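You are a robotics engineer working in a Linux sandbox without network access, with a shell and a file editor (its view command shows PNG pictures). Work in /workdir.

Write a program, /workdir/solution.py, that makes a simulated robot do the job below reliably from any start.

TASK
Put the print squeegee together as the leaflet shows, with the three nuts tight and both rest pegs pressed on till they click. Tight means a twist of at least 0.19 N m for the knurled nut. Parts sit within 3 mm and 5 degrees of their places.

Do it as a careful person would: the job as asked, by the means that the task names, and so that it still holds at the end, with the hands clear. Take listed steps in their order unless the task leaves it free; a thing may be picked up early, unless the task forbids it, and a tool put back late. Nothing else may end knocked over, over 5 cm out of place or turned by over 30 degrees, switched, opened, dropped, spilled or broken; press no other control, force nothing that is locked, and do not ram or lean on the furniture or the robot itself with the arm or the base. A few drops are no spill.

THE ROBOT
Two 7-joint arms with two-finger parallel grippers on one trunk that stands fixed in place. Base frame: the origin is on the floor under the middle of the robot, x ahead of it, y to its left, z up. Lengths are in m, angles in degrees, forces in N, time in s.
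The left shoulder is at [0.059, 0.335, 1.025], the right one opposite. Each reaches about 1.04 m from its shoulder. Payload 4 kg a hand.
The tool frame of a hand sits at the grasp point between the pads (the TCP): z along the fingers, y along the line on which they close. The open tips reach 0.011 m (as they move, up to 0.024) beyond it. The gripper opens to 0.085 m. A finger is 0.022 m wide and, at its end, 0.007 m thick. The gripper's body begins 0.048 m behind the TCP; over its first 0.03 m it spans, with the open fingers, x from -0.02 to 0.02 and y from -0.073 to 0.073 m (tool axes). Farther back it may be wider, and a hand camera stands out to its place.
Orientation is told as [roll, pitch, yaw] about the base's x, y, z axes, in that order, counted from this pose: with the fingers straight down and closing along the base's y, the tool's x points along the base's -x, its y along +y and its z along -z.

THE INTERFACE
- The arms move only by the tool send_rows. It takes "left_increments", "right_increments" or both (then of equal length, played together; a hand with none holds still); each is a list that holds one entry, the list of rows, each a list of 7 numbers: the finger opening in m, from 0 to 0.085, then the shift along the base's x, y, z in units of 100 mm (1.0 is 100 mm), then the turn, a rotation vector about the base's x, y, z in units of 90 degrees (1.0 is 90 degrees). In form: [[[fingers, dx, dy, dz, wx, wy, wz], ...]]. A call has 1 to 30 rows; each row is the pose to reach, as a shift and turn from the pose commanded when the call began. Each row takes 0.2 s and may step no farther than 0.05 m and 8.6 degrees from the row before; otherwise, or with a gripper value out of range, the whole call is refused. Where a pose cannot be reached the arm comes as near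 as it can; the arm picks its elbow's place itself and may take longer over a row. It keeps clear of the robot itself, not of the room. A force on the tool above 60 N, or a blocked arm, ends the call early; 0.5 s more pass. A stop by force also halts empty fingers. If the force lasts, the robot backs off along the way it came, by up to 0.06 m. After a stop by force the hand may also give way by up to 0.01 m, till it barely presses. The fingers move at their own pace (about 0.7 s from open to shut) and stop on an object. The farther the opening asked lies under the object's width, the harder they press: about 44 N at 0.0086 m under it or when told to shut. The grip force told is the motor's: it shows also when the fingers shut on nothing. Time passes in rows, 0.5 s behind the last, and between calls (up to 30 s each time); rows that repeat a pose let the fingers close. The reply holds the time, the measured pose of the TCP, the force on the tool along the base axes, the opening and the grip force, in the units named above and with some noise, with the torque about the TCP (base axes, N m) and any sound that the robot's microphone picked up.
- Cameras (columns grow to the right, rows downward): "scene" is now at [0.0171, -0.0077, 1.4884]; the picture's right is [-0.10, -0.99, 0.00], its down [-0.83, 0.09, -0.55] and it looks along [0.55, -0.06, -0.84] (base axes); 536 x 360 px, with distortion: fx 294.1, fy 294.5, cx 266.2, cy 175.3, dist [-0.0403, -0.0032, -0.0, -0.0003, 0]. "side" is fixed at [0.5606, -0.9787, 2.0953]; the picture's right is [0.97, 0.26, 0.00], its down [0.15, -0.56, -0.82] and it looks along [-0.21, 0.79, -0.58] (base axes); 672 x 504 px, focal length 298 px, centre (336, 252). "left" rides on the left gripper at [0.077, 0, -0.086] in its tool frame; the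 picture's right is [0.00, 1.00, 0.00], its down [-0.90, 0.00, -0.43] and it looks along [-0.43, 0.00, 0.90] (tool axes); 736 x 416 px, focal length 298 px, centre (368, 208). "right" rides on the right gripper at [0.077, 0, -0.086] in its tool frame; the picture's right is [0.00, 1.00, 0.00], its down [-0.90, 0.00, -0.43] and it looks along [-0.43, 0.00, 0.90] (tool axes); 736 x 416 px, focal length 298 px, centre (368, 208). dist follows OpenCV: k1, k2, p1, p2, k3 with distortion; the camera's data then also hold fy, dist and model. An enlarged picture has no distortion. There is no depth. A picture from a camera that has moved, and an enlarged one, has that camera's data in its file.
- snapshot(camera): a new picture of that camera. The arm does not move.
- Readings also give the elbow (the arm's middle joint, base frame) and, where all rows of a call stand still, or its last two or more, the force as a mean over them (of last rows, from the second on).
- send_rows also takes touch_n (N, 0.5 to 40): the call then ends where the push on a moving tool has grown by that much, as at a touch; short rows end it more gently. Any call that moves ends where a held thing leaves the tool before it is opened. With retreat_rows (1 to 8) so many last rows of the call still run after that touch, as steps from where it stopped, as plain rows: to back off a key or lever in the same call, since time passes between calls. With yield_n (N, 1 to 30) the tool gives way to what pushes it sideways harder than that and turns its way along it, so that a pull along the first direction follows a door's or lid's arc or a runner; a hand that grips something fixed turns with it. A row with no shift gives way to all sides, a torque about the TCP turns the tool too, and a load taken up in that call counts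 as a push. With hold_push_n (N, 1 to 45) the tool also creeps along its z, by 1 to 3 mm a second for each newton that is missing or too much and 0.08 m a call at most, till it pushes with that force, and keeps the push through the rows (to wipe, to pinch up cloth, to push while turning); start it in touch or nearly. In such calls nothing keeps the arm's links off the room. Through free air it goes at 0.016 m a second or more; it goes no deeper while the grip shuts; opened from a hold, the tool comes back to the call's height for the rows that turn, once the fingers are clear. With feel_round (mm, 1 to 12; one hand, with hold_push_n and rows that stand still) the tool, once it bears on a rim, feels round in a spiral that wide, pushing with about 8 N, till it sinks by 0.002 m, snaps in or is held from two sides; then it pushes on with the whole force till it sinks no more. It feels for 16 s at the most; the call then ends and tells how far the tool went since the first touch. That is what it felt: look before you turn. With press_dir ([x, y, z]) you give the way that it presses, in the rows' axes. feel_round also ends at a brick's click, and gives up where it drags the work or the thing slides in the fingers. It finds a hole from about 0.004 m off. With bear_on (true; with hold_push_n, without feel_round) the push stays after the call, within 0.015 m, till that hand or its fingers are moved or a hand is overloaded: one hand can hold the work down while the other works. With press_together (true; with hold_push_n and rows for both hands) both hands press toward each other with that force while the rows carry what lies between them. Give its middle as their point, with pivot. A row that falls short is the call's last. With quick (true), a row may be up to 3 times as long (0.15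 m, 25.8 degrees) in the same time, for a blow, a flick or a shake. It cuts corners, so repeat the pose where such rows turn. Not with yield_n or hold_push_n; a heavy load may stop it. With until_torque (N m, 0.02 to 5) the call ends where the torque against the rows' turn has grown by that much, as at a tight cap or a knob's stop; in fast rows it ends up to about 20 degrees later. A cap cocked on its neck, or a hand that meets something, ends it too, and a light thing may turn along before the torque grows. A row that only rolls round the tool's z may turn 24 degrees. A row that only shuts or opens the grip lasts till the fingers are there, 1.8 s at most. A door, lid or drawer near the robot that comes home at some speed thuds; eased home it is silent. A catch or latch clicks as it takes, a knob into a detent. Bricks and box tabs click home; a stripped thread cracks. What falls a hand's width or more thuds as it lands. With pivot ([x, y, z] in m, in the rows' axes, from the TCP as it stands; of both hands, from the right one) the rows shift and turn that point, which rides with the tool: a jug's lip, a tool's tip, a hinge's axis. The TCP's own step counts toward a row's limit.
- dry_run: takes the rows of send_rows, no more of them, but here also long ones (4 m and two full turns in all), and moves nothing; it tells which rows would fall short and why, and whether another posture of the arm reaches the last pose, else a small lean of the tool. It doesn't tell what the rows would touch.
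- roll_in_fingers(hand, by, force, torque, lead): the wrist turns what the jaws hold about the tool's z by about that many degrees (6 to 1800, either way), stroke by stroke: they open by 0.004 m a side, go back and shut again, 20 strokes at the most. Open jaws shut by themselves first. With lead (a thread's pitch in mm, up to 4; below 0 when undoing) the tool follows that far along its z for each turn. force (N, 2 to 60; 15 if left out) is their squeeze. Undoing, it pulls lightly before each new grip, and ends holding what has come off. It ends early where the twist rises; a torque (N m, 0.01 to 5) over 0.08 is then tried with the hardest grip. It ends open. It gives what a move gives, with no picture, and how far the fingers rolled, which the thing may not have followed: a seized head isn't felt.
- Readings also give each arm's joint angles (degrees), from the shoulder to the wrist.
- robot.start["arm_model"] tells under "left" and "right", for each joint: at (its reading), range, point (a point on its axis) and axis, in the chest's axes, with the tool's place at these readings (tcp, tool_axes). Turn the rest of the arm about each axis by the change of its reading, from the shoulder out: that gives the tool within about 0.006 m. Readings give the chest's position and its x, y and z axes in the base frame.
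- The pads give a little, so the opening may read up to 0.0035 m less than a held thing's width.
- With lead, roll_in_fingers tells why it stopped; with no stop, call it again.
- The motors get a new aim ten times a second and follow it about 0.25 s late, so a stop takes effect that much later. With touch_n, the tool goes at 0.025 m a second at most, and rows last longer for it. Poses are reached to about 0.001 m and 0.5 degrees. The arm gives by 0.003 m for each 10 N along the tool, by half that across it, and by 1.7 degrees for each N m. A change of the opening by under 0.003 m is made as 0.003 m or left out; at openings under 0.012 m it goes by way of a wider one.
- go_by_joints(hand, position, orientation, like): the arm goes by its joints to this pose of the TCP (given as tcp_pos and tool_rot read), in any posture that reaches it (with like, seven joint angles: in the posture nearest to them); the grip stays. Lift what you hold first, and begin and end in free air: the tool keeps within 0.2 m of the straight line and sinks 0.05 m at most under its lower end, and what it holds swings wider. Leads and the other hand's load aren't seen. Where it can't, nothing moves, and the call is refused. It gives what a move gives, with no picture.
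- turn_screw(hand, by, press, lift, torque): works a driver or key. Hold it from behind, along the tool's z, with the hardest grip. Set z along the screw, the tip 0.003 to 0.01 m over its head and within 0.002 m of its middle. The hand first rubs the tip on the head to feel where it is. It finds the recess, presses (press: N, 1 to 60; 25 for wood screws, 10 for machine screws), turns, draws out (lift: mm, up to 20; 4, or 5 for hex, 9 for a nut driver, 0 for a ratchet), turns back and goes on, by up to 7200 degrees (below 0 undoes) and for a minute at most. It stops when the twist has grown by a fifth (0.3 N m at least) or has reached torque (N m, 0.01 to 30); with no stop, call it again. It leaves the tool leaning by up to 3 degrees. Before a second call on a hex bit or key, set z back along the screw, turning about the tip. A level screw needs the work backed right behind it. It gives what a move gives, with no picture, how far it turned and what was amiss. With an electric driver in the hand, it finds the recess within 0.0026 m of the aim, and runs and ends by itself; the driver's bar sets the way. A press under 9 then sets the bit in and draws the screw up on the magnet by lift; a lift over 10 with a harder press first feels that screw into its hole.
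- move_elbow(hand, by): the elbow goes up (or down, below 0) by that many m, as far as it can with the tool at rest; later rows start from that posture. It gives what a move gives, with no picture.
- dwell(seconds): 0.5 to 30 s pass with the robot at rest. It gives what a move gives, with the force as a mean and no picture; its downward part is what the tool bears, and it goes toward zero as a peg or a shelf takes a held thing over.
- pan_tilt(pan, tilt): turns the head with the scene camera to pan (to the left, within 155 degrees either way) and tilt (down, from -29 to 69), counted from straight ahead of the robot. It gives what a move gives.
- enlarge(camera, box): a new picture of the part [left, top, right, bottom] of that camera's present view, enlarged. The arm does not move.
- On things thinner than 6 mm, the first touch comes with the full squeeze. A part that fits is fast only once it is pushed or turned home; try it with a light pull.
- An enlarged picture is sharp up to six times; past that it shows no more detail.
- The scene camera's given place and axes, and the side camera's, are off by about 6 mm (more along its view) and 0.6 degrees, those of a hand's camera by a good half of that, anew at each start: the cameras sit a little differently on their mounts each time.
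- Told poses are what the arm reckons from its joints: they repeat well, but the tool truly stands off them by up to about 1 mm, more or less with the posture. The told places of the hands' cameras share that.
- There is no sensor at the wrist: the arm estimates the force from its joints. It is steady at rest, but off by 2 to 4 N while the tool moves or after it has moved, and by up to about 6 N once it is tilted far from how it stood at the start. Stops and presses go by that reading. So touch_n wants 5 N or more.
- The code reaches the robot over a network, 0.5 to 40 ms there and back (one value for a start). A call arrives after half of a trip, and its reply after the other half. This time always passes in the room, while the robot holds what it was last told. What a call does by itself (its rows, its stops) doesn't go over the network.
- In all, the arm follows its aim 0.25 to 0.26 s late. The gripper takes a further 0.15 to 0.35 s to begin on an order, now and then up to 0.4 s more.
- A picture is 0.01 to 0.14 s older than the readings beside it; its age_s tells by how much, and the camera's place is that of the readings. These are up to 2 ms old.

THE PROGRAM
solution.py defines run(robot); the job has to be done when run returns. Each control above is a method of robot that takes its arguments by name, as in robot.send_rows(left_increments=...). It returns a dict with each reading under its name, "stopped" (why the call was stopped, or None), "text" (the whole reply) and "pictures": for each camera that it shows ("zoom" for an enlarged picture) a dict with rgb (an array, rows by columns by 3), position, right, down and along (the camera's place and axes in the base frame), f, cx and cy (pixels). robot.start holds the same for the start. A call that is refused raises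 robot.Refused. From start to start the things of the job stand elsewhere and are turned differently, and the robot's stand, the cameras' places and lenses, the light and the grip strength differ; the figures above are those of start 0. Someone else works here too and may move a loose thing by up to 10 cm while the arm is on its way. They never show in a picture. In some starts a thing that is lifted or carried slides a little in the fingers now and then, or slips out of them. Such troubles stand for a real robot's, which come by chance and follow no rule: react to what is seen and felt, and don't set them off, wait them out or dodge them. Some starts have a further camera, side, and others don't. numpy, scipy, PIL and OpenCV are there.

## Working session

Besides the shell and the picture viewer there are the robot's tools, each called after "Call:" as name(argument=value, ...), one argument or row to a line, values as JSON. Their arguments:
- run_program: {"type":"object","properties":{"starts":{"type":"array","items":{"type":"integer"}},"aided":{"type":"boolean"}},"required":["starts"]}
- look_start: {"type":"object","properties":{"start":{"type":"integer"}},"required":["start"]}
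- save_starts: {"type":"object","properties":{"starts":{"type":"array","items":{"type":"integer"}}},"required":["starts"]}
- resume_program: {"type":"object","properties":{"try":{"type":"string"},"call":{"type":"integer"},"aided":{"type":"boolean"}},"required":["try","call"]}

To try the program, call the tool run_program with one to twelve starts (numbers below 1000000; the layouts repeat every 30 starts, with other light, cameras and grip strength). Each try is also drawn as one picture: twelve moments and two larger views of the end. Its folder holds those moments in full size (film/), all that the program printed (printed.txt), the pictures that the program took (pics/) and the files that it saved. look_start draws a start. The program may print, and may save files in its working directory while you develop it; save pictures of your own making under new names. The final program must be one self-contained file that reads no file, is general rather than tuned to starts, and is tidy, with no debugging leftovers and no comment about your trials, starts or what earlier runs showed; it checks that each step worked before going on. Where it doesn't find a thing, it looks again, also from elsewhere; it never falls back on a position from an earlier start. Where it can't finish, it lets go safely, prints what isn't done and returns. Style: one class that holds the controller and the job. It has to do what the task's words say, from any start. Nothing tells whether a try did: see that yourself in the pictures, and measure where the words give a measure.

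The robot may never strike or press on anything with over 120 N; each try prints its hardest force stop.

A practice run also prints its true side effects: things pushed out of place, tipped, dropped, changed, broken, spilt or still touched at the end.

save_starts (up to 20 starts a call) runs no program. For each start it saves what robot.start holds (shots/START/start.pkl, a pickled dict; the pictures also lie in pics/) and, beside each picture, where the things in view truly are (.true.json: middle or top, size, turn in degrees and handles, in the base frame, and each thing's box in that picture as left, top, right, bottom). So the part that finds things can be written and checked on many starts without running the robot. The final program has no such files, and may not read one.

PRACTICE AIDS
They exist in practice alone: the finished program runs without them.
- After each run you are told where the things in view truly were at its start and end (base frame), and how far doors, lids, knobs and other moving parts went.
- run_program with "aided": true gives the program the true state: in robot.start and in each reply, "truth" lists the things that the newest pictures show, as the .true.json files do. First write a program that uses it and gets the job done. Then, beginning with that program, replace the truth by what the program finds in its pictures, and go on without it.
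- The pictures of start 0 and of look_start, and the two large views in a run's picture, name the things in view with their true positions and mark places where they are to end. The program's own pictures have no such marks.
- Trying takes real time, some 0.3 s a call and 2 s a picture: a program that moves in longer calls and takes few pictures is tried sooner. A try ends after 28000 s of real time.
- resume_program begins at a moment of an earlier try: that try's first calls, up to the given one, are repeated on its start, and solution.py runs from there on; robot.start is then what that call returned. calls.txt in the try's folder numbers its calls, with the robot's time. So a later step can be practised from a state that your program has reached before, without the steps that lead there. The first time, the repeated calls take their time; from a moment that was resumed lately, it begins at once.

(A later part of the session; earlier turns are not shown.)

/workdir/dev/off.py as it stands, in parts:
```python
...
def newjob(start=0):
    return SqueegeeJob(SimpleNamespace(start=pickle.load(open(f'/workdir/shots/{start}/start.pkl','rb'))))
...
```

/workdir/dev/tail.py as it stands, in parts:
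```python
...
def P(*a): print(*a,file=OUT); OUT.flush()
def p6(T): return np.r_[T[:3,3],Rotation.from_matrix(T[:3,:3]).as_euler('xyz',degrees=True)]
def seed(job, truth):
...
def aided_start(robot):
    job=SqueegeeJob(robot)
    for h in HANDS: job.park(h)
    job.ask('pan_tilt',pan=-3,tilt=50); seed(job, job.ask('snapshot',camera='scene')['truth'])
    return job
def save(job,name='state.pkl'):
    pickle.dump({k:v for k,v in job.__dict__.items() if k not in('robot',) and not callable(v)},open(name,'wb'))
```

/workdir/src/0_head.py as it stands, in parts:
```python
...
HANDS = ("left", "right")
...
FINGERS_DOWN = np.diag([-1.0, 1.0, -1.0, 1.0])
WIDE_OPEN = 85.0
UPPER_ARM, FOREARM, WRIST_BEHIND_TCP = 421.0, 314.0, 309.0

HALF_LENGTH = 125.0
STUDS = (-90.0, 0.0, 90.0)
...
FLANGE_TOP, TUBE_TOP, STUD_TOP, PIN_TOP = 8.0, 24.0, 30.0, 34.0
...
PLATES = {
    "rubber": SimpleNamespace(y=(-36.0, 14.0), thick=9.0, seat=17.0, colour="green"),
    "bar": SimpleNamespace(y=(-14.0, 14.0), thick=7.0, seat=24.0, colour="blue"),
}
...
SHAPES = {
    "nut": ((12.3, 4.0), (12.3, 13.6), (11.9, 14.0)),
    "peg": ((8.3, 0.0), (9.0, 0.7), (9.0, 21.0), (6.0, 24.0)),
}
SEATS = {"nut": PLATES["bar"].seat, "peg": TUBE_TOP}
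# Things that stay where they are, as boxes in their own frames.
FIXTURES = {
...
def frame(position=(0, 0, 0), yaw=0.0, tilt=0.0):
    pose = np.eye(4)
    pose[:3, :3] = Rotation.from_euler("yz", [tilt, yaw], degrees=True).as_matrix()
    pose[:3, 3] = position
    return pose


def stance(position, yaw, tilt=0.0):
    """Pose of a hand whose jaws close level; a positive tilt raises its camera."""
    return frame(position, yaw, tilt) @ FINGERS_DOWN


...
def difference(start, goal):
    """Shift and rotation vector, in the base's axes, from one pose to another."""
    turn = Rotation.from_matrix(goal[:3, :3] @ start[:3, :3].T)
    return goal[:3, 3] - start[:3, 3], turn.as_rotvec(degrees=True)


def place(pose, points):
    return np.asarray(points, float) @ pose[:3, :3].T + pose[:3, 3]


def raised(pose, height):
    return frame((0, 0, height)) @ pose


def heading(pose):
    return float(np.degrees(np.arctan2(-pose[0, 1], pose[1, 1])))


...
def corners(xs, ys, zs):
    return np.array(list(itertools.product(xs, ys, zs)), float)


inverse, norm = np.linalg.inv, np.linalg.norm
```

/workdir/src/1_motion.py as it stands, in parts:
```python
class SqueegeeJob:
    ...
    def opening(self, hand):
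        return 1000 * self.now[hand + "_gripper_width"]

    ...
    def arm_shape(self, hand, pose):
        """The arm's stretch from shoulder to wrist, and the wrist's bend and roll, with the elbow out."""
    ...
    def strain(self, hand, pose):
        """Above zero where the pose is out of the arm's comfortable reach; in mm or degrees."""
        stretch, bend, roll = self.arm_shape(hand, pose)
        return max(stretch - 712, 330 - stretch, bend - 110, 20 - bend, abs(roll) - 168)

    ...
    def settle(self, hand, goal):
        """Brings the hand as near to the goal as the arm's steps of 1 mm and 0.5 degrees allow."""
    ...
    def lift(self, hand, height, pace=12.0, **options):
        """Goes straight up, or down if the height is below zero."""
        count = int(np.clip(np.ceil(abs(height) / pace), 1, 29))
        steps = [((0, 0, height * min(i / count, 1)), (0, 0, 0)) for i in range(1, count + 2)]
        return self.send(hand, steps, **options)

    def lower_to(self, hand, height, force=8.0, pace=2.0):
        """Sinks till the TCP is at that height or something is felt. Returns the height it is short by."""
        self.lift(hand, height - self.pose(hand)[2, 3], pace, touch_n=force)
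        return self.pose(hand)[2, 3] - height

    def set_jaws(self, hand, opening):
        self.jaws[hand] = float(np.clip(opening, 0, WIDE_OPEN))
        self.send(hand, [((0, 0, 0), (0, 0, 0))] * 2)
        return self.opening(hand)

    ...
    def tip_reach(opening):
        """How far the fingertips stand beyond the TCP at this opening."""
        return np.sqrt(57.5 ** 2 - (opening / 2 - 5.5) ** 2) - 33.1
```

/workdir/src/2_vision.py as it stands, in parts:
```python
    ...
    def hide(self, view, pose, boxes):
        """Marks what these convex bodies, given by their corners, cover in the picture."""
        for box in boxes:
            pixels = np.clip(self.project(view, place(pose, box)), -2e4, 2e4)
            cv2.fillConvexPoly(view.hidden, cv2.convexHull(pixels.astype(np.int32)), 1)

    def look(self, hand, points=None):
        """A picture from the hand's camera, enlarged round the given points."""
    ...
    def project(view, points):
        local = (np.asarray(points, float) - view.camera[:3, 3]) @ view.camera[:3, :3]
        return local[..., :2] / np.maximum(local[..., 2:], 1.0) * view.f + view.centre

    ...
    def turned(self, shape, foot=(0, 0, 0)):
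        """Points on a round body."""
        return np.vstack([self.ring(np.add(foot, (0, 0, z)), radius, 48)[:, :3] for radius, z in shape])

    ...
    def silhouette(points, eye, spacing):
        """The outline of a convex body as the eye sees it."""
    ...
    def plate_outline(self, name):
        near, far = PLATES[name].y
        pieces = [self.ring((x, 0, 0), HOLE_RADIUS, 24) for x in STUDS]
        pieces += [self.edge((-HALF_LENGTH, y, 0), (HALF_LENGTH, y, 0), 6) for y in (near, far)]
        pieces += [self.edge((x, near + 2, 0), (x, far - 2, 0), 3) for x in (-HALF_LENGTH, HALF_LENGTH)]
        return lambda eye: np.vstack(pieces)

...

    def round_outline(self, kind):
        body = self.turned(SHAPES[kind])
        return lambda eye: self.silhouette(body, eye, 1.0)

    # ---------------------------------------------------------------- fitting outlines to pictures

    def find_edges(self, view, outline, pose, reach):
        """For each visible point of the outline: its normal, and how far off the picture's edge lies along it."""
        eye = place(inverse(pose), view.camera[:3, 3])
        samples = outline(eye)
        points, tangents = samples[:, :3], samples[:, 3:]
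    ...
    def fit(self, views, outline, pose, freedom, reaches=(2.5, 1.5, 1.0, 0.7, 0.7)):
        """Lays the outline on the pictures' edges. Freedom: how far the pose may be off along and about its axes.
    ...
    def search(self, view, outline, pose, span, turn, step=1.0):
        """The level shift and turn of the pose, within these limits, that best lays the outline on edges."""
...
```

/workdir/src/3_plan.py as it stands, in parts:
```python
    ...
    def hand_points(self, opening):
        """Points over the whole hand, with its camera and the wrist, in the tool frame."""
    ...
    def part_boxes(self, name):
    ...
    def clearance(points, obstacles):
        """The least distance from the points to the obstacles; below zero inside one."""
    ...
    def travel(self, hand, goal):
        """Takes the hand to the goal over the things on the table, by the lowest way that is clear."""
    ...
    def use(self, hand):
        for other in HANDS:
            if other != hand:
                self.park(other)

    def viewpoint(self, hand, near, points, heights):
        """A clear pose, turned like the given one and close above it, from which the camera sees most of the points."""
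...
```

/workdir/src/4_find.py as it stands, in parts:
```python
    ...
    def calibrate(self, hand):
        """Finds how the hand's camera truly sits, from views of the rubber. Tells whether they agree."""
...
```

```bash
cd /workdir && cat src/3_plan.py src/4_find.py dev/tail.py dev/off.py dev/mk.sh dev/e6.py
```

```text
    # ---------------------------------------------------------------- room for the hands

    def finger_boxes(self, opening):
        """Corners of the fingers' links and of the palm, in the tool frame."""
        tip, inner = self.tip_reach(opening), opening / 2
        boxes = [corners((-20, 20), (-40, 40), (-100, -48))]
        for side in (-1, 1):
            boxes.append(corners((-11.5, 11.5), (side * inner, side * (inner + 7.5)), (tip - 40, tip)))
            knuckle = corners((-14, 14), (side * inner, side * (inner + 31)), (tip - 56, tip - 39))
            link = corners((-20, 20), (side * 12, side * 68), (-63 - opening / 3, 0))
            link[1::2] = knuckle[::2]
            boxes += [knuckle, link]
        return boxes

    @staticmethod
    def skin(box, spacing):
        """Points over the faces of a body with eight corners."""
        counts = [int(norm(box[step] - box[0]) / spacing) + 2 for step in (4, 2, 1)]
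        shares = corners(*(np.linspace(0, 1, count) for count in counts))
        shares = shares[((shares == 0) | (shares == 1)).any(1)]
        return np.prod(1 - np.abs(shares[:, None] - corners((0, 1), (0, 1), (0, 1))), axis=2) @ box

    def hand_points(self, opening):
        """Points over the whole hand, with its camera and the wrist, in the tool frame."""
        boxes = self.finger_boxes(opening) + [
            corners((64, 100), (-14, 14), (-118, -83)),
            corners((35, 80), (-48, 48), (-172, -134)),
            corners((-56, -35), (-20, 20), (-123, -84)),
        ]
        wrist = [self.ring((0, 0, z), 39 if z > -160 else 48, 14)[:, :3] for z in range(-100, -360, -28)]
        return np.vstack([self.skin(box, 6 if box[:, 2].max() > 0 else 16) for box in boxes] + wrist)

    @staticmethod
    def plate_box(name):
        return corners((-HALF_LENGTH, HALF_LENGTH), PLATES[name].y, (-PLATES[name].thick, 0))

    def handle_boxes(self):
        """The handle with all that has been fitted to it, in the handle's frame."""
        ends = (-HALF_LENGTH, HALF_LENGTH)
        boxes = [corners(ends, FLANGE_Y, (0, FLANGE_TOP)), corners(ends, TUBE_Y, (0, TUBE_TOP))]
        boxes += [self.plate_box(name) + (0, 0, PLATES[name].seat) for name in PLATES if name in self.fitted]
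        for kind, x, y, top in [("nut", x, 0, STUD_TOP) for x in STUDS] + [("peg", x, PIN_Y, PIN_TOP) for x in PINS]:
            radius = 3
            if (kind, x) in self.fitted:
                radius, top = SHAPES[kind][1][0], SEATS[kind] + SHAPES[kind][-1][1]
            boxes.append(corners((x - radius, x + radius), (y - radius, y + radius), (0, top)))
        return boxes

    def part_boxes(self, name):
        kind = name.split()[0]
        if kind == "handle":
            return self.handle_boxes()
        if kind in PLATES:
            return [self.plate_box(kind)]
        if kind in SHAPES:
            radius, height = SHAPES[kind][1][0], SHAPES[kind][-1][1]
            return [corners((-radius, radius), (-radius, radius), (0, height))]
        return [corners(*box) for box in FIXTURES[name]]

    def obstacles(self, without=()):
        """Each box of each thing on the table, as the way into its frame and its half sizes."""
        carried = [held.name for held in self.held.values() if held]
        return [(inverse(pose @ frame(box.mean(0))), np.ptp(box, axis=0) / 2)
                for name, pose in self.parts.items() if name not in without and name not in carried
                for box in self.part_boxes(name)]

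    @staticmethod
    def clearance(points, obstacles):
        """The least distance from the points to the obstacles; below zero inside one."""
        least = 100.0
        for into, half in obstacles:
            beyond = np.abs(place(into, points)) - half
            inside = beyond.max(1).min()
            if inside < least:
                least = min(least, inside if inside < 0 else norm(np.maximum(beyond, 0), axis=1).min())
        return least

    def loaded_hand(self, hand):
        """Points over the hand as it is now and over what it holds, in the tool frame."""
        points = [self.hand_points(max(self.opening(hand), self.jaws[hand]))]
        if self.held[hand]:
            points += [place(self.held[hand].pose, self.skin(box, 12)) for box in self.part_boxes(self.held[hand].name)]
        return np.vstack(points)

    def travel(self, hand, goal):
        """Takes the hand to the goal over the things on the table, by the lowest way that is clear."""
        start, points, obstacles = self.pose(hand), self.loaded_hand(hand), self.obstacles()
        pace = 25.0 if self.held[hand] else 40.0
        lowest = [place(pose, points)[:, 2].min() - self.table for pose in (start, goal)]
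        back = np.r_[self.shoulder[hand][:2] - (start[:2, 3] + goal[:2, 3]) / 2, 0]
        routes = []
        for height, retreat in ((0, 0), (45, 0), (60, 0), (100, 0), (60, 70), (120, 70), (140, 150), (250, 200)):
            high = [raised(pose, max(0, height - low)) for pose, low in zip((start, goal), lowest)]
            over = self.line(hand, *high, pace)
            for share, pose in zip(np.linspace(0, 1, len(over) + 1)[1:], over):
                pose[:3, 3] += back / norm(back) * retreat * np.sin(np.pi * share)
            room = min(self.clearance(place(pose, points), obstacles) for pose in high + over)
            ends = min(self.clearance(place(pose, points), obstacles) for pose in (start, goal))
            floor = min(place(pose, points)[:, 2].min() for pose in high + over) - self.table
            strain = max(max(self.arm_shape(hand, pose)[0] for pose in over) - 725, 0)
            routes.append((min(room, floor, 14, ends + 10) - strain / 3 - len(routes) / 10, high, over))
            if min(room, floor) >= 14 and not strain:
                break
        _, high, over = max(routes, key=lambda route: route[0])
        poses = [start]
        for pose in [high[0]] + over + [goal]:
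            if norm(pose - poses[-1]) > 1e-6:
                poses += self.line(hand, poses[-1], pose, pace * 1.2, 8.2)
        return self.follow(hand, poses[1:] or [goal]) or self.move(hand, goal)

    def park(self, hand):
        """Takes the hand back beside the trunk, out of the other's way and of the head camera's sight."""
        home = stance((330, 450 * SIDE[hand], self.shoulder[hand][2] + 80), 70 * SIDE[hand])
        if self.is_at(hand, home):
            return
        if self.table is None:
            self.lift(hand, max(0, home[2, 3] - self.pose(hand)[2, 3]), 30)
            self.move(hand, home, 40)
        else:
            self.travel(hand, home)

    def use(self, hand):
        for other in HANDS:
            if other != hand:
                self.park(other)

    def viewpoint(self, hand, near, points, heights):
        """A clear pose, turned like the given one and close above it, from which the camera sees most of the points."""
        body, obstacles = self.loaded_hand(hand), self.obstacles()
        blinds = self.finger_boxes(self.jaws[hand] if not self.held[hand] else self.opening(hand))
        if self.held[hand]:
            blinds += [place(self.held[hand].pose, box) for box in self.part_boxes(self.held[hand].name)]
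        view = self.expected_view(hand, np.eye(4))
        self.hide(view, np.eye(4), blinds)
        options = []
        for x, y, z in corners((0, -25, -50, -80, 30), (0, -35, 35, -65, 65), heights):
            pose = frame(place(frame(yaw=heading(near)), (x, y, z))) @ near
            seen = self.in_sight(view, self.project(view, place(inverse(pose), points))).mean()
            options.append((100 * seen - norm((x, y, z)) / 10 - max(self.strain(hand, pose), 0), pose))
        options.sort(key=lambda option: -option[0])
        for _, pose in options:
            if self.clearance(place(pose, body), obstacles) > 10:
                return pose
        return raised(near, max(heights))

    # ---------------------------------------------------------------- finding the parts

    def calibration_poses(self, hand, target):
        """Poses of the hand that show the target from directions as different as can be."""
        body, obstacles = self.hand_points(WIDE_OPEN), self.obstacles()
        poses = []
        for yaw, tilt in itertools.product(range(-180, 180, 20), (-20, 0, 15, 30)):
            pose = stance((0, 0, 0), yaw, tilt)
            pose[:3, 3] = target - place(pose @ self.mount[hand], (0, 0, 240))
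            if self.strain(hand, pose) < 0 and self.clearance(place(pose, body), obstacles) > 30:
                poses.append(pose)
        chosen = poses[:1]
        while len(chosen) < min(8, len(poses)):
            chosen.append(max(poses, key=lambda pose: min(norm(difference(pose, other)[1] * (2, 2, 1)) for other in chosen)))
        return sorted(chosen, key=lambda pose: -SIDE[hand] * self.arm_shape(hand, pose)[2], reverse=True)

    def calibrate(self, hand):
        """Finds how the hand's camera truly sits, from views of the rubber. Tells whether they agree."""
        outline, rubber, sightings = self.plate_outline("rubber"), self.parts["rubber"], []
        for pose in self.calibration_poses(hand, place(rubber, (0, -11, 0))):
            self.travel(hand, pose)
            view = self.look(hand, place(rubber, corners((-140, 140), (-50, 30), (0,))))
            seen = self.search(view, outline, rubber, 24, 4, 2)
            seen, match = self.fit([view], outline, seen, (8, 8, 10, 2, 2, 3), (4, 3, 2, 1, 0.7))
            if match > 0.8:
                sightings.append((view, seen))
        if len(sightings) < 5:
            return False
        marks = np.array([(-90, 0, 0), (0, 0, 0), (90, 0, 0), (-60, -36, 0), (60, -36, 0)])

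        def errors(unknowns):
            points = place(frame(unknowns[6:9], unknowns[9]), marks)
            gaps = [unknowns[:6] / (20, 20, 20, 2, 2, 2)]
            for view, seen in sightings:
                true = SimpleNamespace(camera=view.told @ nudge(unknowns[:6]), f=view.f, centre=view.centre)
                scale = norm(seen[:3, 3] - view.camera[:3, 3]) / view.f
                gaps.append(scale * (self.project(true, points) - self.project(view, place(seen, marks))).ravel())
            return np.concatenate(gaps)

        best = least_squares(errors, np.r_[np.zeros(6), rubber[:3, 3], heading(rubber)])
        if np.sqrt(np.mean(best.fun ** 2)) > 0.5:
            return False
        self.mount_error[hand] = nudge(best.x[:6])
        self.parts["rubber"] = frame(best.x[6:9], best.x[9])
        return True


# ---------------- development only
import pickle, time, traceback
np.set_printoptions(precision=2, suppress=True, linewidth=200)
OUT=open('out.txt','w')
def P(*a): print(*a,file=OUT); OUT.flush()
def p6(T): return np.r_[T[:3,3],Rotation.from_matrix(T[:3,:3]).as_euler('xyz',degrees=True)]
def seed(job, truth):
    k={'nut':0,'peg':0}; job.table=740.0
    for t in truth:
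        g=frame(np.array(t['centre'])*1000,t['yaw']); n=t['name']
        if n=='squeegee handle': job.parts['handle']=g@frame((0,-21,-17))
        if n=='squeegee rubber': job.parts['rubber']=g@frame((0,11,4.5)); job.parts['rest of rubber']=g@frame((0,11,-16.5))
        if n=='clamp bar': job.parts['bar']=g@frame((0,0,3.5)); job.parts['rest of bar']=g@frame((0,0,-15.5))
        if n=='knurled nut': job.parts['nut %d'%k['nut']]=g@frame((0,0,-7)); k['nut']+=1
        if n=='rest peg': job.parts['peg %d'%k['peg']]=g@frame(tilt=90)@frame((0,0,-12)); k['peg']+=1
        if n=='leaflet': job.parts['leaflet']=g@frame((0,-96.5,-133))@nudge([0,0,0,-20,0,0])
def aided_start(robot):
    job=SqueegeeJob(robot)
    for h in HANDS: job.park(h)
    job.ask('pan_tilt',pan=-3,tilt=50); seed(job, job.ask('snapshot',camera='scene')['truth'])
    return job
def save(job,name='state.pkl'):
    pickle.dump({k:v for k,v in job.__dict__.items() if k not in('robot',) and not callable(v)},open(name,'wb'))
"""offline helpers"""
import sys, glob, pickle, json, numpy as np, cv2
from PIL import Image
from types import SimpleNamespace
np.set_printoptions(precision=2, suppress=True, linewidth=180)
src=''.join(open(f).read() for f in sorted(glob.glob('/workdir/src/[0-9]*.py')))
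exec(compile(src,'solution','exec'))
def newjob(start=0):
    return SqueegeeJob(SimpleNamespace(start=pickle.load(open(f'/workdir/shots/{start}/start.pkl','rb'))))
def overlay(job,view,outline,pose,im=None,k=1):
    if im is None:
        im=view.rgb.copy(); im[view.hidden>0]=im[view.hidden>0]*0.6+(40,0,40); im=cv2.resize(np.clip(im,0,255).astype(np.uint8),None,fx=k,fy=k,interpolation=cv2.INTER_CUBIC)
    s=outline(place(inverse(pose),view.camera[:3,3]))
    for p in job.project(view,place(pose,s[:,:3])):
        cv2.circle(im,tuple(int(v) for v in np.clip((p+.5)*k-.5,-9999,9999)*16),12,(255,0,255),-1,cv2.LINE_AA,4)
    return im
def grid(ims,cols,out='/workdir/pics/m.png',scale=1):
    h=max(i.shape[0] for i in ims); w=max(i.shape[1] for i in ims); W=np.zeros((h*((len(ims)+cols-1)//cols),w*cols,3),np.uint8)
    for k,i in enumerate(ims): W[h*(k//cols):h*(k//cols)+i.shape[0],w*(k%cols):w*(k%cols)+i.shape[1]]=i
    if scale!=1: W=cv2.resize(W,None,fx=scale,fy=scale,interpolation=cv2.INTER_AREA)
    Image.fromarray(W).save(out)
def p6(T): return np.r_[T[:3,3],Rotation.from_matrix(T[:3,:3]).as_euler('xyz',degrees=True)]
#!/bin/bash
# mk.sh [experiment files]: builds solution.py
cd /workdir; if [ $# -gt 0 ]; then cat src/[0-9]*.py dev/tail.py "$@" > solution.py; else cat src/[0-9]*.py > solution.py; fi; python3 -m py_compile solution.py
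def run(robot):
    job=aided_start(robot); h='right'; log=[]
    P(job.calibrate(h), p6(job.mount_error[h]), p6(job.parts['rubber']), job.now['t'])
    def look(tag,target,yaw,tilt,d,r):
        pose=stance((0,0,0),yaw,tilt); pose[:3,3]=target-place(pose@job.mount[h],(0,-0.2*d,d))
        if job.strain(h,pose)>0 or job.clearance(place(pose,job.hand_points(85)),job.obstacles())<5 or place(pose,job.hand_points(85))[:,2].min()<750: return
        ok=job.travel(h,pose); v=job.look(h,target+corners((-r,r),(-r,r),(0,))); log.append((tag,v.__dict__)); P(tag,yaw,tilt,ok,np.array(job.arm_shape(h,job.pose(h))),job.now['right_joint angles'][3:])
    H=job.parts['handle']
    for yaw in (30,-10,-55,-100,-145,-190,-235):
        for tilt in (-20,15): look('handle',place(H,(-60,18,20)),yaw,tilt,170,36)
    for tag,T,c in (('nut',job.parts['nut 0'],7),('peg',job.parts['peg 0'],12)):
        for yaw,tilt in ((0,0),(0,-30),(-90,0),(-90,-25),(-180,25)): look(tag,place(T,(0,0,c)),yaw,tilt,170,18)
    pickle.dump(log,open('log.pkl','wb')); save(job)
```

View /workdir/start0/pics/000_scene.png

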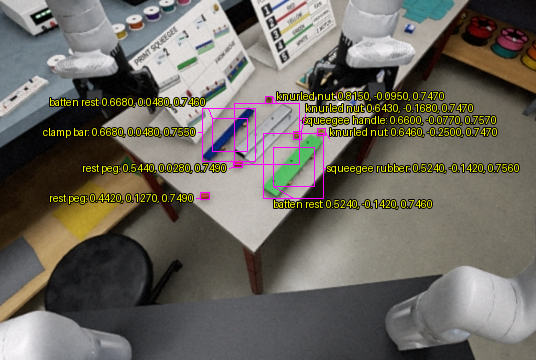

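```bash
cd /workdir && ls shots/0 shots/0/pics && python3 -c "
import json
print(json.dumps(json.load(open('shots/0/pics/000_scene.true.json')))[:3000])
"; cat dev/mont.py; ls runs
```

```text
shots/0:
pics
start.pkl

shots/0/pics:
000_left.json
000_left.png
000_left.true.json
000_right.json
000_right.png
000_right.true.json
000_scene.json
000_scene.png
000_scene.true.json
000_side.json
000_side.png
000_side.true.json
{"time_s": 0.0, "things": [{"name": "squeegee handle", "centre": [0.66, -0.077, 0.757], "size": [0.25, 0.072, 0.034], "yaw": -44.0, "tilt": 0, "foot_top_z": [0.74, 0.774], "box": [234, 103, 299, 164]}, {"name": "squeegee rubber", "centre": [0.524, -0.142, 0.756], "size": [0.25, 0.05, 0.009], "yaw": -43.0, "tilt": 0, "foot_top_z": [0.752, 0.761], "box": [263, 133, 323, 198]}, {"name": "clamp bar", "centre": [0.668, 0.048, 0.755], "size": [0.25, 0.028, 0.007], "yaw": -38.0, "tilt": 0, "foot_top_z": [0.752, 0.759], "box": [202, 108, 255, 161]}, {"name": "knurled nut", "centre": [0.646, -0.25, 0.747], "size": [0.025, 0.025, 0.014], "yaw": 61.0, "tilt": 0, "foot_top_z": [0.74, 0.754], "box": [317, 128, 325, 135]}, {"name": "knurled nut", "centre": [0.643, -0.168, 0.747], "size": [0.025, 0.025, 0.014], "yaw": 134.0, "tilt": 0, "foot_top_z": [0.74, 0.754], "box": [293, 131, 301, 139]}, {"name": "knurled nut", "centre": [0.815, -0.095, 0.747], "size": [0.025, 0.025, 0.014], "yaw": 164.0, "tilt": 0, "foot_top_z": [0.74, 0.754], "box": [265, 96, 272, 103]}, {"name": "rest peg", "centre": [0.442, 0.127, 0.749], "size": [0.018, 0.018, 0.024], "yaw": 90.0, "tilt": 92, "foot_top_z": [0.74, 0.758], "box": [200, 192, 209, 199]}, {"name": "rest peg", "centre": [0.544, 0.028, 0.749], "size": [0.018, 0.018, 0.024], "yaw": -83.0, "tilt": 92, "foot_top_z": [0.74, 0.758], "box":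 [233, 161, 242, 167]}, {"name": "batten rest", "centre": [0.524, -0.142, 0.746], "size": [0.132, 0.06, 0.012], "yaw": -43.0, "tilt": 0, "foot_top_z": [0.74, 0.752], "box": [273, 147, 314, 186]}, {"name": "batten rest", "centre": [0.668, 0.048, 0.746], "size": [0.132, 0.044, 0.012], "yaw": -38.0, "tilt": 0, "foot_top_z": [0.74, 0.752], "box": [212, 118, 247, 151]}]}
import sys,glob
from PIL import Image, ImageDraw
def mont(files, out, cols=2, scale=1.0):
    ims=[Image.open(f).convert('RGB') for f in files]
    w=int(max(i.width for i in ims)*scale); h=int(max(i.height for i in ims)*scale)
    W=Image.new('RGB',(w*cols,h*((len(ims)+cols-1)//cols)))
    for k,(i,f) in enumerate(zip(ims,files)):
        i=i.resize((int(i.width*scale),int(i.height*scale)),Image.LANCZOS); ImageDraw.Draw(i).text((3,3),'/'.join(f.split('/')[-3:]).replace('pics/',''),fill=(255,255,0))
        W.paste(i,(w*(k%cols),h*(k//cols)))
    W.save(out)
if __name__=='__main__':
    mont(sys.argv[3:], 'pics/m.png', int(sys.argv[1]), float(sys.argv[2]))
002_start0
003_start0
004_start0
004_start7
005_start17
005_start2
005_start4
005_start5
005_start6
005_start8
006_start0
007_start0
008_start13
```

```bash
cd /workdir && cat >> dev/off.py <<'EOF'
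_t=open('/workdir/dev/tail.py').read(); exec(_t[_t.index('def seed'):_t.index('def aided_start')])
def truth_of(s):
    th={}
    for c in ('scene','side','left','right'):
        try: L=json.load(open(f'/workdir/shots/{s}/pics/000_{c}.true.json'))['things']
        except FileNotFoundError: continue
        for t in L: th[(t['name'],tuple(t['centre']))]=t
    return list(th.values())
def seeded(s):
    j=newjob(s); seed(j,truth_of(s)); return j
EOF
cat > dev/t3.py <<'EOF'
exec(open('/workdir/dev/off.py').read())
for s in range(20):
    j=seeded(s)
    def best(p,h): return min(j.strain(h,stance(p,y)) for y in range(-180,180,30))
    o=[]
    if 'handle' in j.parts:
        H=j.parts['handle']; o.append('H(%.0f,%.0f,%.0f)'%(H[0,3],H[1,3],heading(H)))
        for h in HANDS: o.append(h[0]+':'+','.join('%4.0f'%best(place(H,(x,0,50)),h) for x in STUDS))
    for n in ('rubber','bar'):
        if n in j.parts: T=j.parts[n]; o.append('%s(%.0f,%.0f,%.0f) %4.0f %4.0f'%(n[0],T[0,3],T[1,3],heading(T),*[best(T[:3,3]+(0,0,20),h) for h in HANDS]))
    o.append('nuts '+' '.join('%4.0f'%min(best(T[:3,3]+(0,0,28),h) for h in HANDS) for n,T in j.parts.items() if n[:3]=='nut'))
    o.append('pegs '+' '.join('%4.0f'%min(best(T[:3,3]+(0,0,20),h) for h in HANDS) for n,T in j.parts.items() if n[:3]=='peg'))
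    print(s,' '.join(o))
EOF
python3 dev/t3.py
```

```text
0 H(645,-92,-44) l: -34,  18, 107 r: -37, -34, -29 r(532,-134,-43)  -32  -44 b(668,48,-38)  -31   11 nuts  -40  -38   84 pegs  -41  -42
1 H(588,-34,-56) l: -40, -33,  20 r: -36, -36, -35 r(542,-111,-47)  -33  -43 b(772,-39,-53)   95   64 nuts   14  -41   22 pegs  -44  -41
2 H(563,-51,-38) l: -41, -34,  16 r: -41, -39, -36 r(513,-149,-54)  -32  -44 b(700,-11,-42)   19    9 nuts  -38  -33   81 pegs  -41  -43
3 H(566,53,143) l: -30, -39, -45 r: -30, -34, -36 r(537,-97,-47)  -34  -43 b(655,79,-48)  -34   17 nuts  -34  -40  -24 pegs  -40  -40
4 H(682,21,134) l:  75, -10, -36 r:  36,   9,  -8 r(620,-61,-40)  -22  -36 b(770,93,-48)   42  120 nuts  -41    8  -45 pegs  -45   20
5 H(576,-33,-42) l: -41, -34,  16 r: -39, -37, -34 r(512,-88,-41)  -36  -44 b(632,79,-48)  -36   -3 nuts  -33  149   10 pegs  -43  -41
6 H(616,-99,-46) l: -36,  -4,  85 r: -39, -37, -33 r(532,-196,-54)    0  -45 b(692,-22,-36)   16   -1 nuts  -43   69   18 pegs  -45  -41
7 H(560,-94,-56) l: -39, -32,  37 r: -41, -41, -39 r(515,-153,-45)  -31  -44 b(676,19,-54)  -17    3 nuts  -12   46  -36 pegs  -42  -42
8 H(642,-201,-42) l:  -8,  81, 171 r: -41, -38, -32 r(553,-279,-51)   77  -45 b(670,-57,-47)   14  -31 nuts  127  -39   72 pegs  -44  -40
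9 H(607,59,-44) l: -42, -36,  -7 r: -31, -29, -11 r(493,-4,-47)  -42  -42 b(756,92,-46)   29  108 nuts   50  -39  -34 pegs  -36  -43
10 H(593,-108,-33) l: -37, -15,  74 r: -42, -39, -34 r(461,-116,-44)  -38  -43 b(690,-14,-34)   11   -0 nuts   87  -38  -44 pegs  -43  -44
11 H(600,41,-42) l: -43, -36,  -6 r: -33, -31, -22 r(545,-53,-45)  -36  -41 b(717,110,-51)  -16   86 nuts  -20  -36  -37 pegs  -43  -44
12 H(626,3,-38) l: -40, -32,  38 r: -34, -31, -10 r(533,-11,-43)  -39  -40 b(672,163,-60)  -35   81 nuts  118  -44  -33 pegs  -41  -42
13 H(599,-96,-47) l: -37, -18,  71 r: -40, -38, -35 r(470,-127,-45)  -37  -43 b(648,19,-45)  -32  -21 nuts  -42  -36  -16 pegs  -43  -43
14 H(567,20,-44) l: -44, -37, -20 r: -37, -36, -33 r(510,-84,-45)  -37  -44 b(691,48,-42)  -13   29 nuts  -41  106   26 pegs  -42  -42
15 H(652,-3,-35) l: -38, -26,  63 r: -33, -28,  16 r(581,-84,-45)  -31  -40 b(738,83,-49)   14   89 nuts   46  -30    2 pegs  -44  -45
16 H(649,-71,-41) l: -35,   8,  98 r: -36, -33, -18 r(482,-110,-44)  -37  -44 b(681,57,-38)  -27   27 nuts  -37  -40  -43 pegs  -41  -45
17 H(615,-33,-42) l: -39, -31,  48 r: -36, -34, -30 r(570,-131,-48)  -17  -42 b(707,59,-30)   -5   51 nuts   -9  -33   73 pegs  -43  -44
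18 H(617,-94,-47) l: -36,  -5,  84 r: -39, -36, -33 r(490,-160,-60)  -33  -43 b(678,-5,-47)   -4   -6 nuts  -40  -10  -39 pegs  -43  -43
19 H(599,-108,-51) l: -36,  -9,  79 r: -40, -38, -36 r(460,-86,-38)  -40  -43 b(665,14,-60)  -23  -10 nuts   43  -36  -43 pegs  -45  -44
```

```bash
cd /workdir && python3 - <<'EOF'
import re
p='src/2_vision.py'; s=open(p).read()
s=s.replace('''    def round_outline(self, kind):
        body = self.turned(SHAPES[kind])
        return lambda eye: self.silhouette(body, eye, 1.0)
''','''    def round_outline(self, kind):
        body = self.turned(SHAPES[kind])
        return lambda eye: self.silhouette(body, eye, 1.0)

    def outline_of(self, name):
        kind = kind_of(name)
        if kind == "handle":
            return self.handle_outline
        return self.plate_outline(kind) if kind in PLATES else self.round_outline(kind)
''')
open(p,'w').write(s)
p='src/0_head.py'; s=open(p).read()
s=s.replace('''inverse, norm =''','''def kind_of(name):
    return name.split()[0]


inverse, norm =''')
open(p,'w').write(s)
p='src/3_plan.py'; s=open(p).read()
s=s.replace("kind = name.split()[0]","kind = kind_of(name)")
s=s.replace('''    def obstacles(self''','''    def extent(self, name, margin):
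        """Corners of a box round a part, in its own frame."""
        points = np.vstack(self.part_boxes(name))
        return corners(*zip(points.min(0) - (margin, margin, 0), points.max(0) + (margin, margin, 0)))

    def obstacles(self''')
open(p,'w').write(s)
EOF
cat > src/5_handle.py <<'EOF'
    # ---------------------------------------------------------------- taking and putting

    @staticmethod
    def require(condition, trouble):
        if not condition:
            raise RuntimeError(trouble)

    @staticmethod
    def width_of(name):
        kind = kind_of(name)
        return np.ptp(PLATES[kind].y) if kind in PLATES else 2 * SHAPES[kind][1][0]

    def grip(self, name, point, yaw, tilt, depth):
        """Pose of a hand whose pads bear on a part round this point, with their lowest edge that far below it."""
        sin, cos = np.sin(np.radians(abs(tilt))), np.cos(np.radians(tilt))
        across = min(FINGER_WIDTH, depth / max(sin, 1e-6))
        behind = (2 * depth - across * sin) / (2 * cos)
        middle = (np.sign(tilt) * (across - FINGER_WIDTH) / 2, 0, self.tip_reach(self.width_of(name)) - behind)
        return stance(point, yaw, tilt) @ frame(np.negative(middle))

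    def tip_height(self, pose, opening):
        tips = corners((-FINGER_WIDTH / 2, FINGER_WIDTH / 2), (-opening / 2, opening / 2), [self.tip_reach(opening)])
        return place(pose, tips)[:, 2].min()

    def room_at(self, pose, opening, without=()):
        """How clear of other things the hand is at this pose and just above it."""
        body, obstacles = self.hand_points(opening), self.obstacles(without)
        return min(self.clearance(place(raised(pose, height), body), obstacles) for height in (0, 30, 60))

    def inspect(self, hand, name, near, span=12):
        """Measures a part from close above the pose at which the hand is to work."""
        pose, outline, kind = self.parts[name], self.outline_of(name), kind_of(name)
        eye = place(inverse(pose) @ raised(near, 60) @ self.mount[hand], (0, 0, 0))
        self.travel(hand, self.viewpoint(hand, near, place(pose, outline(eye)[:, :3]), (45, 70, 100)))
        view = self.look(hand, place(pose, self.extent(name, span + 4)))
        if self.held[hand]:
            self.hide(view, self.pose(hand) @ self.held[hand].pose, [self.extent(self.held[hand].name, 1)])
        found = self.search(view, outline, pose, span, 4 if kind not in SHAPES else 0)
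        found, match = self.fit([view], outline, found, FREEDOM[kind])
        self.note("inspect", name, match, view, found, pose)
        self.require(match > 0.6, f"the {name} is not where it was seen")
        self.parts[name] = found

    def pick(self, hand, name, tool, spare):
        """Takes a part with the hand at this pose and lifts it a little."""
        width = self.width_of(name)
        self.jaws[hand] = width + spare
        self.travel(hand, raised(tool, 20))
        self.settle(hand, raised(tool, 20))
        self.require(self.lower_to(hand, tool[2, 3], pace=3) < 2, f"the fingers met something over the {name}")
        self.require(abs(self.set_jaws(hand, 0) - width + 1) < 3.5, f"the fingers missed the {name}")
        self.held[hand] = SimpleNamespace(name=name, pose=inverse(self.pose(hand)) @ self.parts[name])
        self.lift(hand, 25)
        self.check_hold(hand)

    def check_hold(self, hand):
        name = self.held[hand].name
        if abs(self.opening(hand) - self.width_of(name) + 1) > 3.5:
            self.held[hand] = None
            raise RuntimeError(f"the {name} slipped out of the fingers")

    def measure_hold(self, hand):
        """Measures how the held part lies in the fingers."""
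        self.check_hold(hand)
        held = self.held[hand]
        pose, outline = self.pose(hand) @ held.pose, self.outline_of(held.name)
        view = self.look(hand, place(pose, self.extent(held.name, 10)))
        found, match = self.fit([view], outline, pose, (5, 2, 3, 0.5, 3, 1), (4, 3, 2, 1, 0.7, 0.7))
        self.note("hold", held.name, match, view, found, pose)
        self.require(match > 0.6, f"the {held.name} has shifted in the fingers")
        held.pose = inverse(self.pose(hand)) @ found

    def release(self, hand, spare=8):
        held = self.held[hand]
        self.parts[held.name] = self.pose(hand) @ held.pose
        self.set_jaws(hand, self.width_of(held.name) + spare)
        self.held[hand] = None
        self.lift(hand, 30)

    # ---------------------------------------------------------------- the rubber and the bar

    def plan_plate(self, name):
        """The hand, its pose on the plate and the plate's pose on the handle that strain the arm least."""
        plate, width, options = PLATES[name], self.width_of(name), []
        depth = plate.thick - 1.2
        for hand, yaw, tilt, offset, turn in itertools.product(
                HANDS, (0, 180), range(-24, 33, 8), (15, 35, -10), (0, 180) if name == "bar" else (0,)):
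            grip = frame((0, np.mean(plate.y), 0), yaw) @ self.grip(name, (-offset, 0, 0), 0, tilt, depth)
            seat = frame((0, 0, TUBE_TOP + depth + 1), turn)
            poses = (self.parts[name] @ grip, self.parts["handle"] @ seat @ grip)
            strain = max(self.strain(hand, raised(pose, height)) for pose in poses for height in (0, 60))
            swing = abs(self.arm_shape(hand, poses[0])[2] - self.arm_shape(hand, poses[1])[2])
            cost = 3 * max(strain + 8, 0) + abs(tilt) - tilt / 3 + abs(offset - 15) / 2 + swing / 15
            options.append((cost, strain, hand, grip, seat, poses))
        for cost, strain, hand, grip, seat, poses in sorted(options, key=lambda option: option[0]):
            if strain < 8 and min(self.room_at(poses[0], width + 14, (name, "rest of " + name)),
                                  self.room_at(poses[1], width + 8, (name, "handle"))) > 4:
                return hand, grip, seat
        raise RuntimeError(f"no hand can take the {name} to the handle")

    def fit_plate(self, name):
        hand, grip, seat = self.plan_plate(name)
        self.use(hand)
        self.jaws[hand] = WIDE_OPEN
        self.inspect(hand, name, self.parts[name] @ grip)
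        self.pick(hand, name, self.parts[name] @ grip, 14)
        self.measure_hold(hand)
        held = self.held[hand]
        for _ in range(3):
            self.inspect(hand, "handle", self.parts["handle"] @ seat @ inverse(held.pose))
            self.travel(hand, raised(self.parts["handle"] @ seat @ inverse(held.pose), 14))
            self.measure_hold(hand)
            tool = self.parts["handle"] @ seat @ inverse(held.pose)
            tool = raised(tool, self.parts["handle"][2, 3] + TUBE_TOP + 1 - self.tip_height(tool, self.width_of(name)))
            self.settle(hand, raised(tool, 12))
            self.note("aim", difference(self.pose(hand), raised(tool, 12)))
            short = self.lower_to(hand, tool[2, 3], pace=1.5)
            self.note("short", short)
            self.check_hold(hand)
            if short < 2.2:
                break
            self.lift(hand, 20)
        else:
            raise RuntimeError(f"the {name} does not go over the studs")
        self.release(hand)
        self.parts[name] = self.parts["handle"] @ frame((0, 0, PLATES[name].seat), heading(seat))
        self.inspect(hand, name, tool, 3)
        self.note("seat", difference(self.parts["handle"], self.parts[name]))
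        del self.parts[name]
        self.fitted.append(name)

EOF
python3 - <<'EOF'
p='/workdir/src/0_head.py'; s=open(p).read()
s=s.replace("WIDE_OPEN = 85.0\n","WIDE_OPEN = 85.0\nFINGER_WIDTH = 22.0\n")
s=s.replace("# Things that stay where","""# How far a part that lies on the table may be off along and about its own axes.
FREEDOM = {
    "handle": (8, 8, 1.5, 0.01, 0.1, 4),
    "rubber": (8, 8, 6, 0.5, 2, 4),
    "bar": (8, 8, 6, 0.5, 2, 4),
    "nut": (8, 8, 1, 0, 0, 0),
    "peg": (8, 8, 1, 0, 0, 0),
}
# Things that stay where""")
open(p,'w').write(s)
EOF
cat >> dev/tail.py <<'EOF'
SHOTS=[]
def _note(self,*a):
    o=[]
    if a[0] in('inspect','hold'):
        tag,name,match,view,found,pose=a
        im=view.rgb.copy(); im[view.hidden>0]=im[view.hidden>0]*0.75+(30,0,30); im=np.clip(im,0,255).astype(np.uint8)
        s=self.outline_of(name)(place(inverse(found),view.camera[:3,3]))
        for p in self.project(view,place(found,s[:,:3])): cv2.circle(im,tuple(int(v) for v in np.clip(p,-9999,9999)*16),14,(255,0,255),-1,cv2.LINE_AA,4)
        f='v%02d_%s_%s.jpg'%(len(SHOTS),tag,name.replace(' ','')); SHOTS.append(f); cv2.imwrite(f,im[...,::-1],[1,92])
        pickle.dump((name,dict(view.__dict__,rgb=view.rgb.astype(np.float16)),found,pose,list(self.fitted)),open(f[:-3]+'pkl','wb'))
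        P('%6.1f'%self.now['t'],f,'match %.2f'%match,'change',p6(inverse(pose)@found),'at',p6(found)); return
    P('%6.1f'%self.now['t'],*[np.round(np.hstack(x),2) if isinstance(x,tuple) else round(x,2) if isinstance(x,float) else x for x in a])
SqueegeeJob.note=_note
EOF
cat > dev/e7.py <<'EOF'
def run(robot):
    job=aided_start(robot)
    try:
        for h in HANDS:
            job.use(h); P(h,job.calibrate(h), p6(job.mount_error[h]), p6(job.parts['rubber']), job.now['t'])
        for n in PLATES:
            h,g,s=job.plan_plate(n); P(n,h,p6(g@FINGERS_DOWN),p6(s))
            job.fit_plate(n)
        save(job)
    except Exception: P(traceback.format_exc())
EOF
dev/mk.sh dev/e7.py && cat > dev/t3.py <<'EOF'
exec(open('/workdir/dev/off.py').read())
import time
for s in range(20):
    j=seeded(s); o=[]
    for n in PLATES:
        t=time.time()
        try: h,g,se=j.plan_plate(n); g=g@FINGERS_DOWN; o+=[n,h,'x %.0f yaw %.0f tilt %.0f turn %.0f'%(g[0,3],heading(g),p6(g)[4],heading(se)),'%.1fs'%(time.time()-t)]
        except RuntimeError as e: o+=[e]
        del j.parts[n]; j.fitted.append(n)
    print(s,*o)
EOF
python3 dev/t3.py
```

```text
0 rubber right x 15 yaw 180 tilt 0 turn -0 0.1s bar left x 10 yaw 180 tilt 16 turn -0 0.1s
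1 rubber right x -15 yaw -0 tilt 0 turn -0 0.1s bar left x 9 yaw 180 tilt 32 turn -0 0.1s
2 rubber left x 15 yaw 180 tilt 0 turn -0 0.1s bar right x 10 yaw 180 tilt 16 turn -0 0.1s
3 rubber right x -15 yaw -0 tilt 0 turn -0 0.1s bar left x 15 yaw 180 tilt 0 turn 180 0.1s
4 rubber left x 10 yaw -0 tilt 0 turn -0 0.1s bar left x 10 yaw 180 tilt 16 turn 180 0.1s
5 rubber right x 15 yaw 180 tilt 0 turn -0 0.1s bar left x 15 yaw 180 tilt 0 turn -0 0.1s
6 rubber right x 15 yaw 180 tilt 0 turn -0 0.1s bar left x 12 yaw 180 tilt 8 turn -0 0.1s
7 rubber right x -15 yaw -0 tilt 0 turn -0 0.1s bar left x 12 yaw 180 tilt 8 turn -0 0.1s
8 rubber right x 15 yaw 180 tilt 0 turn -0 0.1s bar right x -15 yaw -0 tilt 0 turn -0 0.1s
9 rubber left x 15 yaw 180 tilt 0 turn -0 0.1s bar left x 10 yaw 180 tilt 16 turn -0 0.1s
10 rubber left x -15 yaw -0 tilt 0 turn -0 0.0s bar left x 12 yaw 180 tilt 8 turn -0 0.1s
11 rubber left x 15 yaw 180 tilt 0 turn -0 0.0s bar left x 12 yaw 180 tilt 8 turn -0 0.1s
12 rubber left x 15 yaw 180 tilt 0 turn -0 0.1s bar left x 15 yaw 180 tilt 0 turn -0 0.1s
13 rubber right x 15 yaw 180 tilt 0 turn -0 0.0s bar right x 15 yaw 180 tilt 0 turn -0 0.1s
14 rubber left x -15 yaw -0 tilt 0 turn -0 0.1s bar left x 12 yaw 180 tilt 8 turn -0 0.1s
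15 rubber right x -15 yaw -0 tilt 0 turn -0 0.1s bar left x 10 yaw 180 tilt 16 turn -0 0.1s
16 rubber right x 15 yaw 180 tilt 0 turn -0 0.0s bar left x 12 yaw 180 tilt 8 turn -0 0.1s
17 rubber right x 15 yaw 180 tilt 0 turn -0 0.0s bar left x 12 yaw 180 tilt 8 turn -0 0.1s
18 rubber right x 15 yaw 180 tilt 0 turn -0 0.0s bar left x 12 yaw 180 tilt 8 turn -0 0.1s
19 rubber right x 15 yaw 180 tilt 0 turn -0 0.0s bar left x 12 yaw 180 tilt 8 turn -0 0.1s
```

Call:
run_program(
  starts=[0,1,3],
)

```text
start 0: the program crashed; ended at 9 s after 6 calls; force stops 0; side effects: none; picture: runs/009_start0/film.png
truly, at the start (base frame, m): squeegee handle middle [0.66, -0.077, 0.757], turned -44.0 degrees; squeegee rubber middle [0.524, -0.142, 0.756], turned -43.0 degrees; clamp bar middle [0.668, 0.048, 0.755], turned -38.0 degrees; knurled nut middle [0.646, -0.25, 0.747], turned 61.0 degrees; knurled nut middle [0.643, -0.168, 0.747], turned 134.0 degrees; knurled nut middle [0.815, -0.095, 0.747], turned 164.0 degrees; rest peg middle [0.442, 0.127, 0.749], turned 90.0 degrees; rest peg middle [0.544, 0.028, 0.749], turned -83.0 degrees; batten rest middle [0.524, -0.142, 0.746], turned -43.0 degrees; batten rest middle [0.668, 0.048, 0.746], turned -38.0 degrees
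truly, at the end (base frame, m): squeegee handle middle [0.66, -0.077, 0.757], turned -44.0 degrees; squeegee rubber middle [0.524, -0.142, 0.756], turned -43.0 degrees; clamp bar middle [0.668, 0.048, 0.755], turned -38.0 degrees; knurled nut middle [0.646, -0.25, 0.747], turned 61.0 degrees; knurled nut middle [0.643, -0.168, 0.747], turned 134.0 degrees; knurled nut middle [0.815, -0.095, 0.747], turned 164.0 degrees; rest peg middle [0.442, 0.127, 0.749], turned 90.0 degrees; rest peg middle [0.544, 0.028, 0.749], turned -83.0 degrees
Traceback (most recent call last):
  File "solution.py", line 865, in run
    job=aided_start(robot)
  File "solution.py", line 847, in aided_start
    job.ask('pan_tilt',pan=-3,tilt=50); seed(job, job.ask('snapshot',camera='scene')['truth'])
                                                  ~~~~~~~~~~~~~~~~~~~~~~~~~~~~~~~~~~^^^^^^^^^
KeyError: 'truth'

start 1: the program crashed; ended at 9 s after 6 calls; force stops 0; side effects: none; picture: runs/009_start1/film.png
truly, at the start (base frame, m): squeegee handle middle [0.605, -0.022, 0.757], turned -56.0 degrees; squeegee rubber middle [0.534, -0.119, 0.756], turned -47.0 degrees; clamp bar middle [0.772, -0.039, 0.755], turned -53.0 degrees; knurled nut middle [0.762, -0.169, 0.747], turned 77.0 degrees; knurled nut middle [0.637, -0.287, 0.747], turned 114.0 degrees; knurled nut middle [0.782, -0.232, 0.747], turned -143.0 degrees; rest peg middle [0.39, 0.047, 0.749], turned 72.0 degrees; rest peg middle [0.461, -0.149, 0.749], turned 168.0 degrees; batten rest middle [0.534, -0.119, 0.746], turned -47.0 degrees; motor plug middle [0.725, -0.388, 0.746], turned 45.0 degrees; motor plug middle [0.768, -0.344, 0.746], turned 45.0 degrees; leaflet middle [0.8, 0.16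, 0.873], turned -48.0 degrees
truly, at the end (base frame, m): squeegee handle middle [0.605, -0.022, 0.757], turned -56.0 degrees; squeegee rubber middle [0.534, -0.119, 0.756], turned -47.0 degrees; clamp bar middle [0.772, -0.039, 0.755], turned -53.0 degrees; knurled nut middle [0.762, -0.169, 0.747], turned 77.0 degrees; knurled nut middle [0.637, -0.287, 0.747], turned 114.0 degrees; knurled nut middle [0.782, -0.232, 0.747], turned -143.0 degrees; rest peg middle [0.39, 0.047, 0.749], turned 72.0 degrees; rest peg middle [0.461, -0.149, 0.749], turned 168.0 degrees
Traceback (most recent call last):
  File "solution.py", line 865, in run
    job=aided_start(robot)
  File "solution.py", line 847, in aided_start
    job.ask('pan_tilt',pan=-3,tilt=50); seed(job, job.ask('snapshot',camera='scene')['truth'])
                                                  ~~~~~~~~~~~~~~~~~~~~~~~~~~~~~~~~~~^^^^^^^^^
KeyError: 'truth'

start 3: the program crashed; ended at 10 s after 6 calls; force stops 0; side effects: none; picture: runs/009_start3/film.png
truly, at the start (base frame, m): squeegee handle middle [0.553, 0.036, 0.757], turned 143.0 degrees; squeegee rubber middle [0.529, -0.105, 0.756], turned -47.0 degrees; clamp bar middle [0.655, 0.079, 0.755], turned -48.0 degrees; knurled nut middle [0.696, -0.169, 0.747], turned 144.0 degrees; knurled nut middle [0.639, -0.243, 0.747], turned -154.0 degrees; knurled nut middle [0.709, -0.116, 0.747], turned -102.0 degrees; rest peg middle [0.303, 0.019, 0.749], turned 115.0 degrees; rest peg middle [0.453, 0.209, 0.749], turned 158.0 degrees; batten rest middle [0.529, -0.105, 0.746], turned -47.0 degrees; leaflet middle [0.761, 0.209, 0.873], turned -38.0 degrees; batten rest middle [0.655, 0.079, 0.746], turned -48.0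 degrees; motor plug middle [0.689, -0.352, 0.746], turned 45.0 degrees; motor plug middle [0.733, -0.308, 0.746], turned 45.0 degrees; motor plug middle [0.737, -0.356, 0.746], turned 45.0 degrees; motor plug middle [0.777, -0.265, 0.746], turned 45.0 degrees; motor plug middle [0.78, -0.312, 0.746], turned 45.0 degrees
truly, at the end (base frame, m): squeegee handle middle [0.553, 0.036, 0.757], turned 143.0 degrees; squeegee rubber middle [0.529, -0.105, 0.756], turned -47.0 degrees; clamp bar middle [0.655, 0.079, 0.755], turned -48.0 degrees; knurled nut middle [0.696, -0.169, 0.747], turned 144.0 degrees; knurled nut middle [0.639, -0.243, 0.747], turned -154.0 degrees; knurled nut middle [0.709, -0.116, 0.747], turned -102.0 degrees; rest peg middle [0.303, 0.019, 0.749], turned 115.0 degrees; rest peg middle [0.453, 0.209, 0.749], turned 158.0 degrees
Traceback (most recent call last):
  File "solution.py", line 865, in run
    job=aided_start(robot)
  File "solution.py", line 847, in aided_start
    job.ask('pan_tilt',pan=-3,tilt=50); seed(job, job.ask('snapshot',camera='scene')['truth'])
                                                  ~~~~~~~~~~~~~~~~~~~~~~~~~~~~~~~~~~^^^^^^^^^
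KeyError: 'truth'
```

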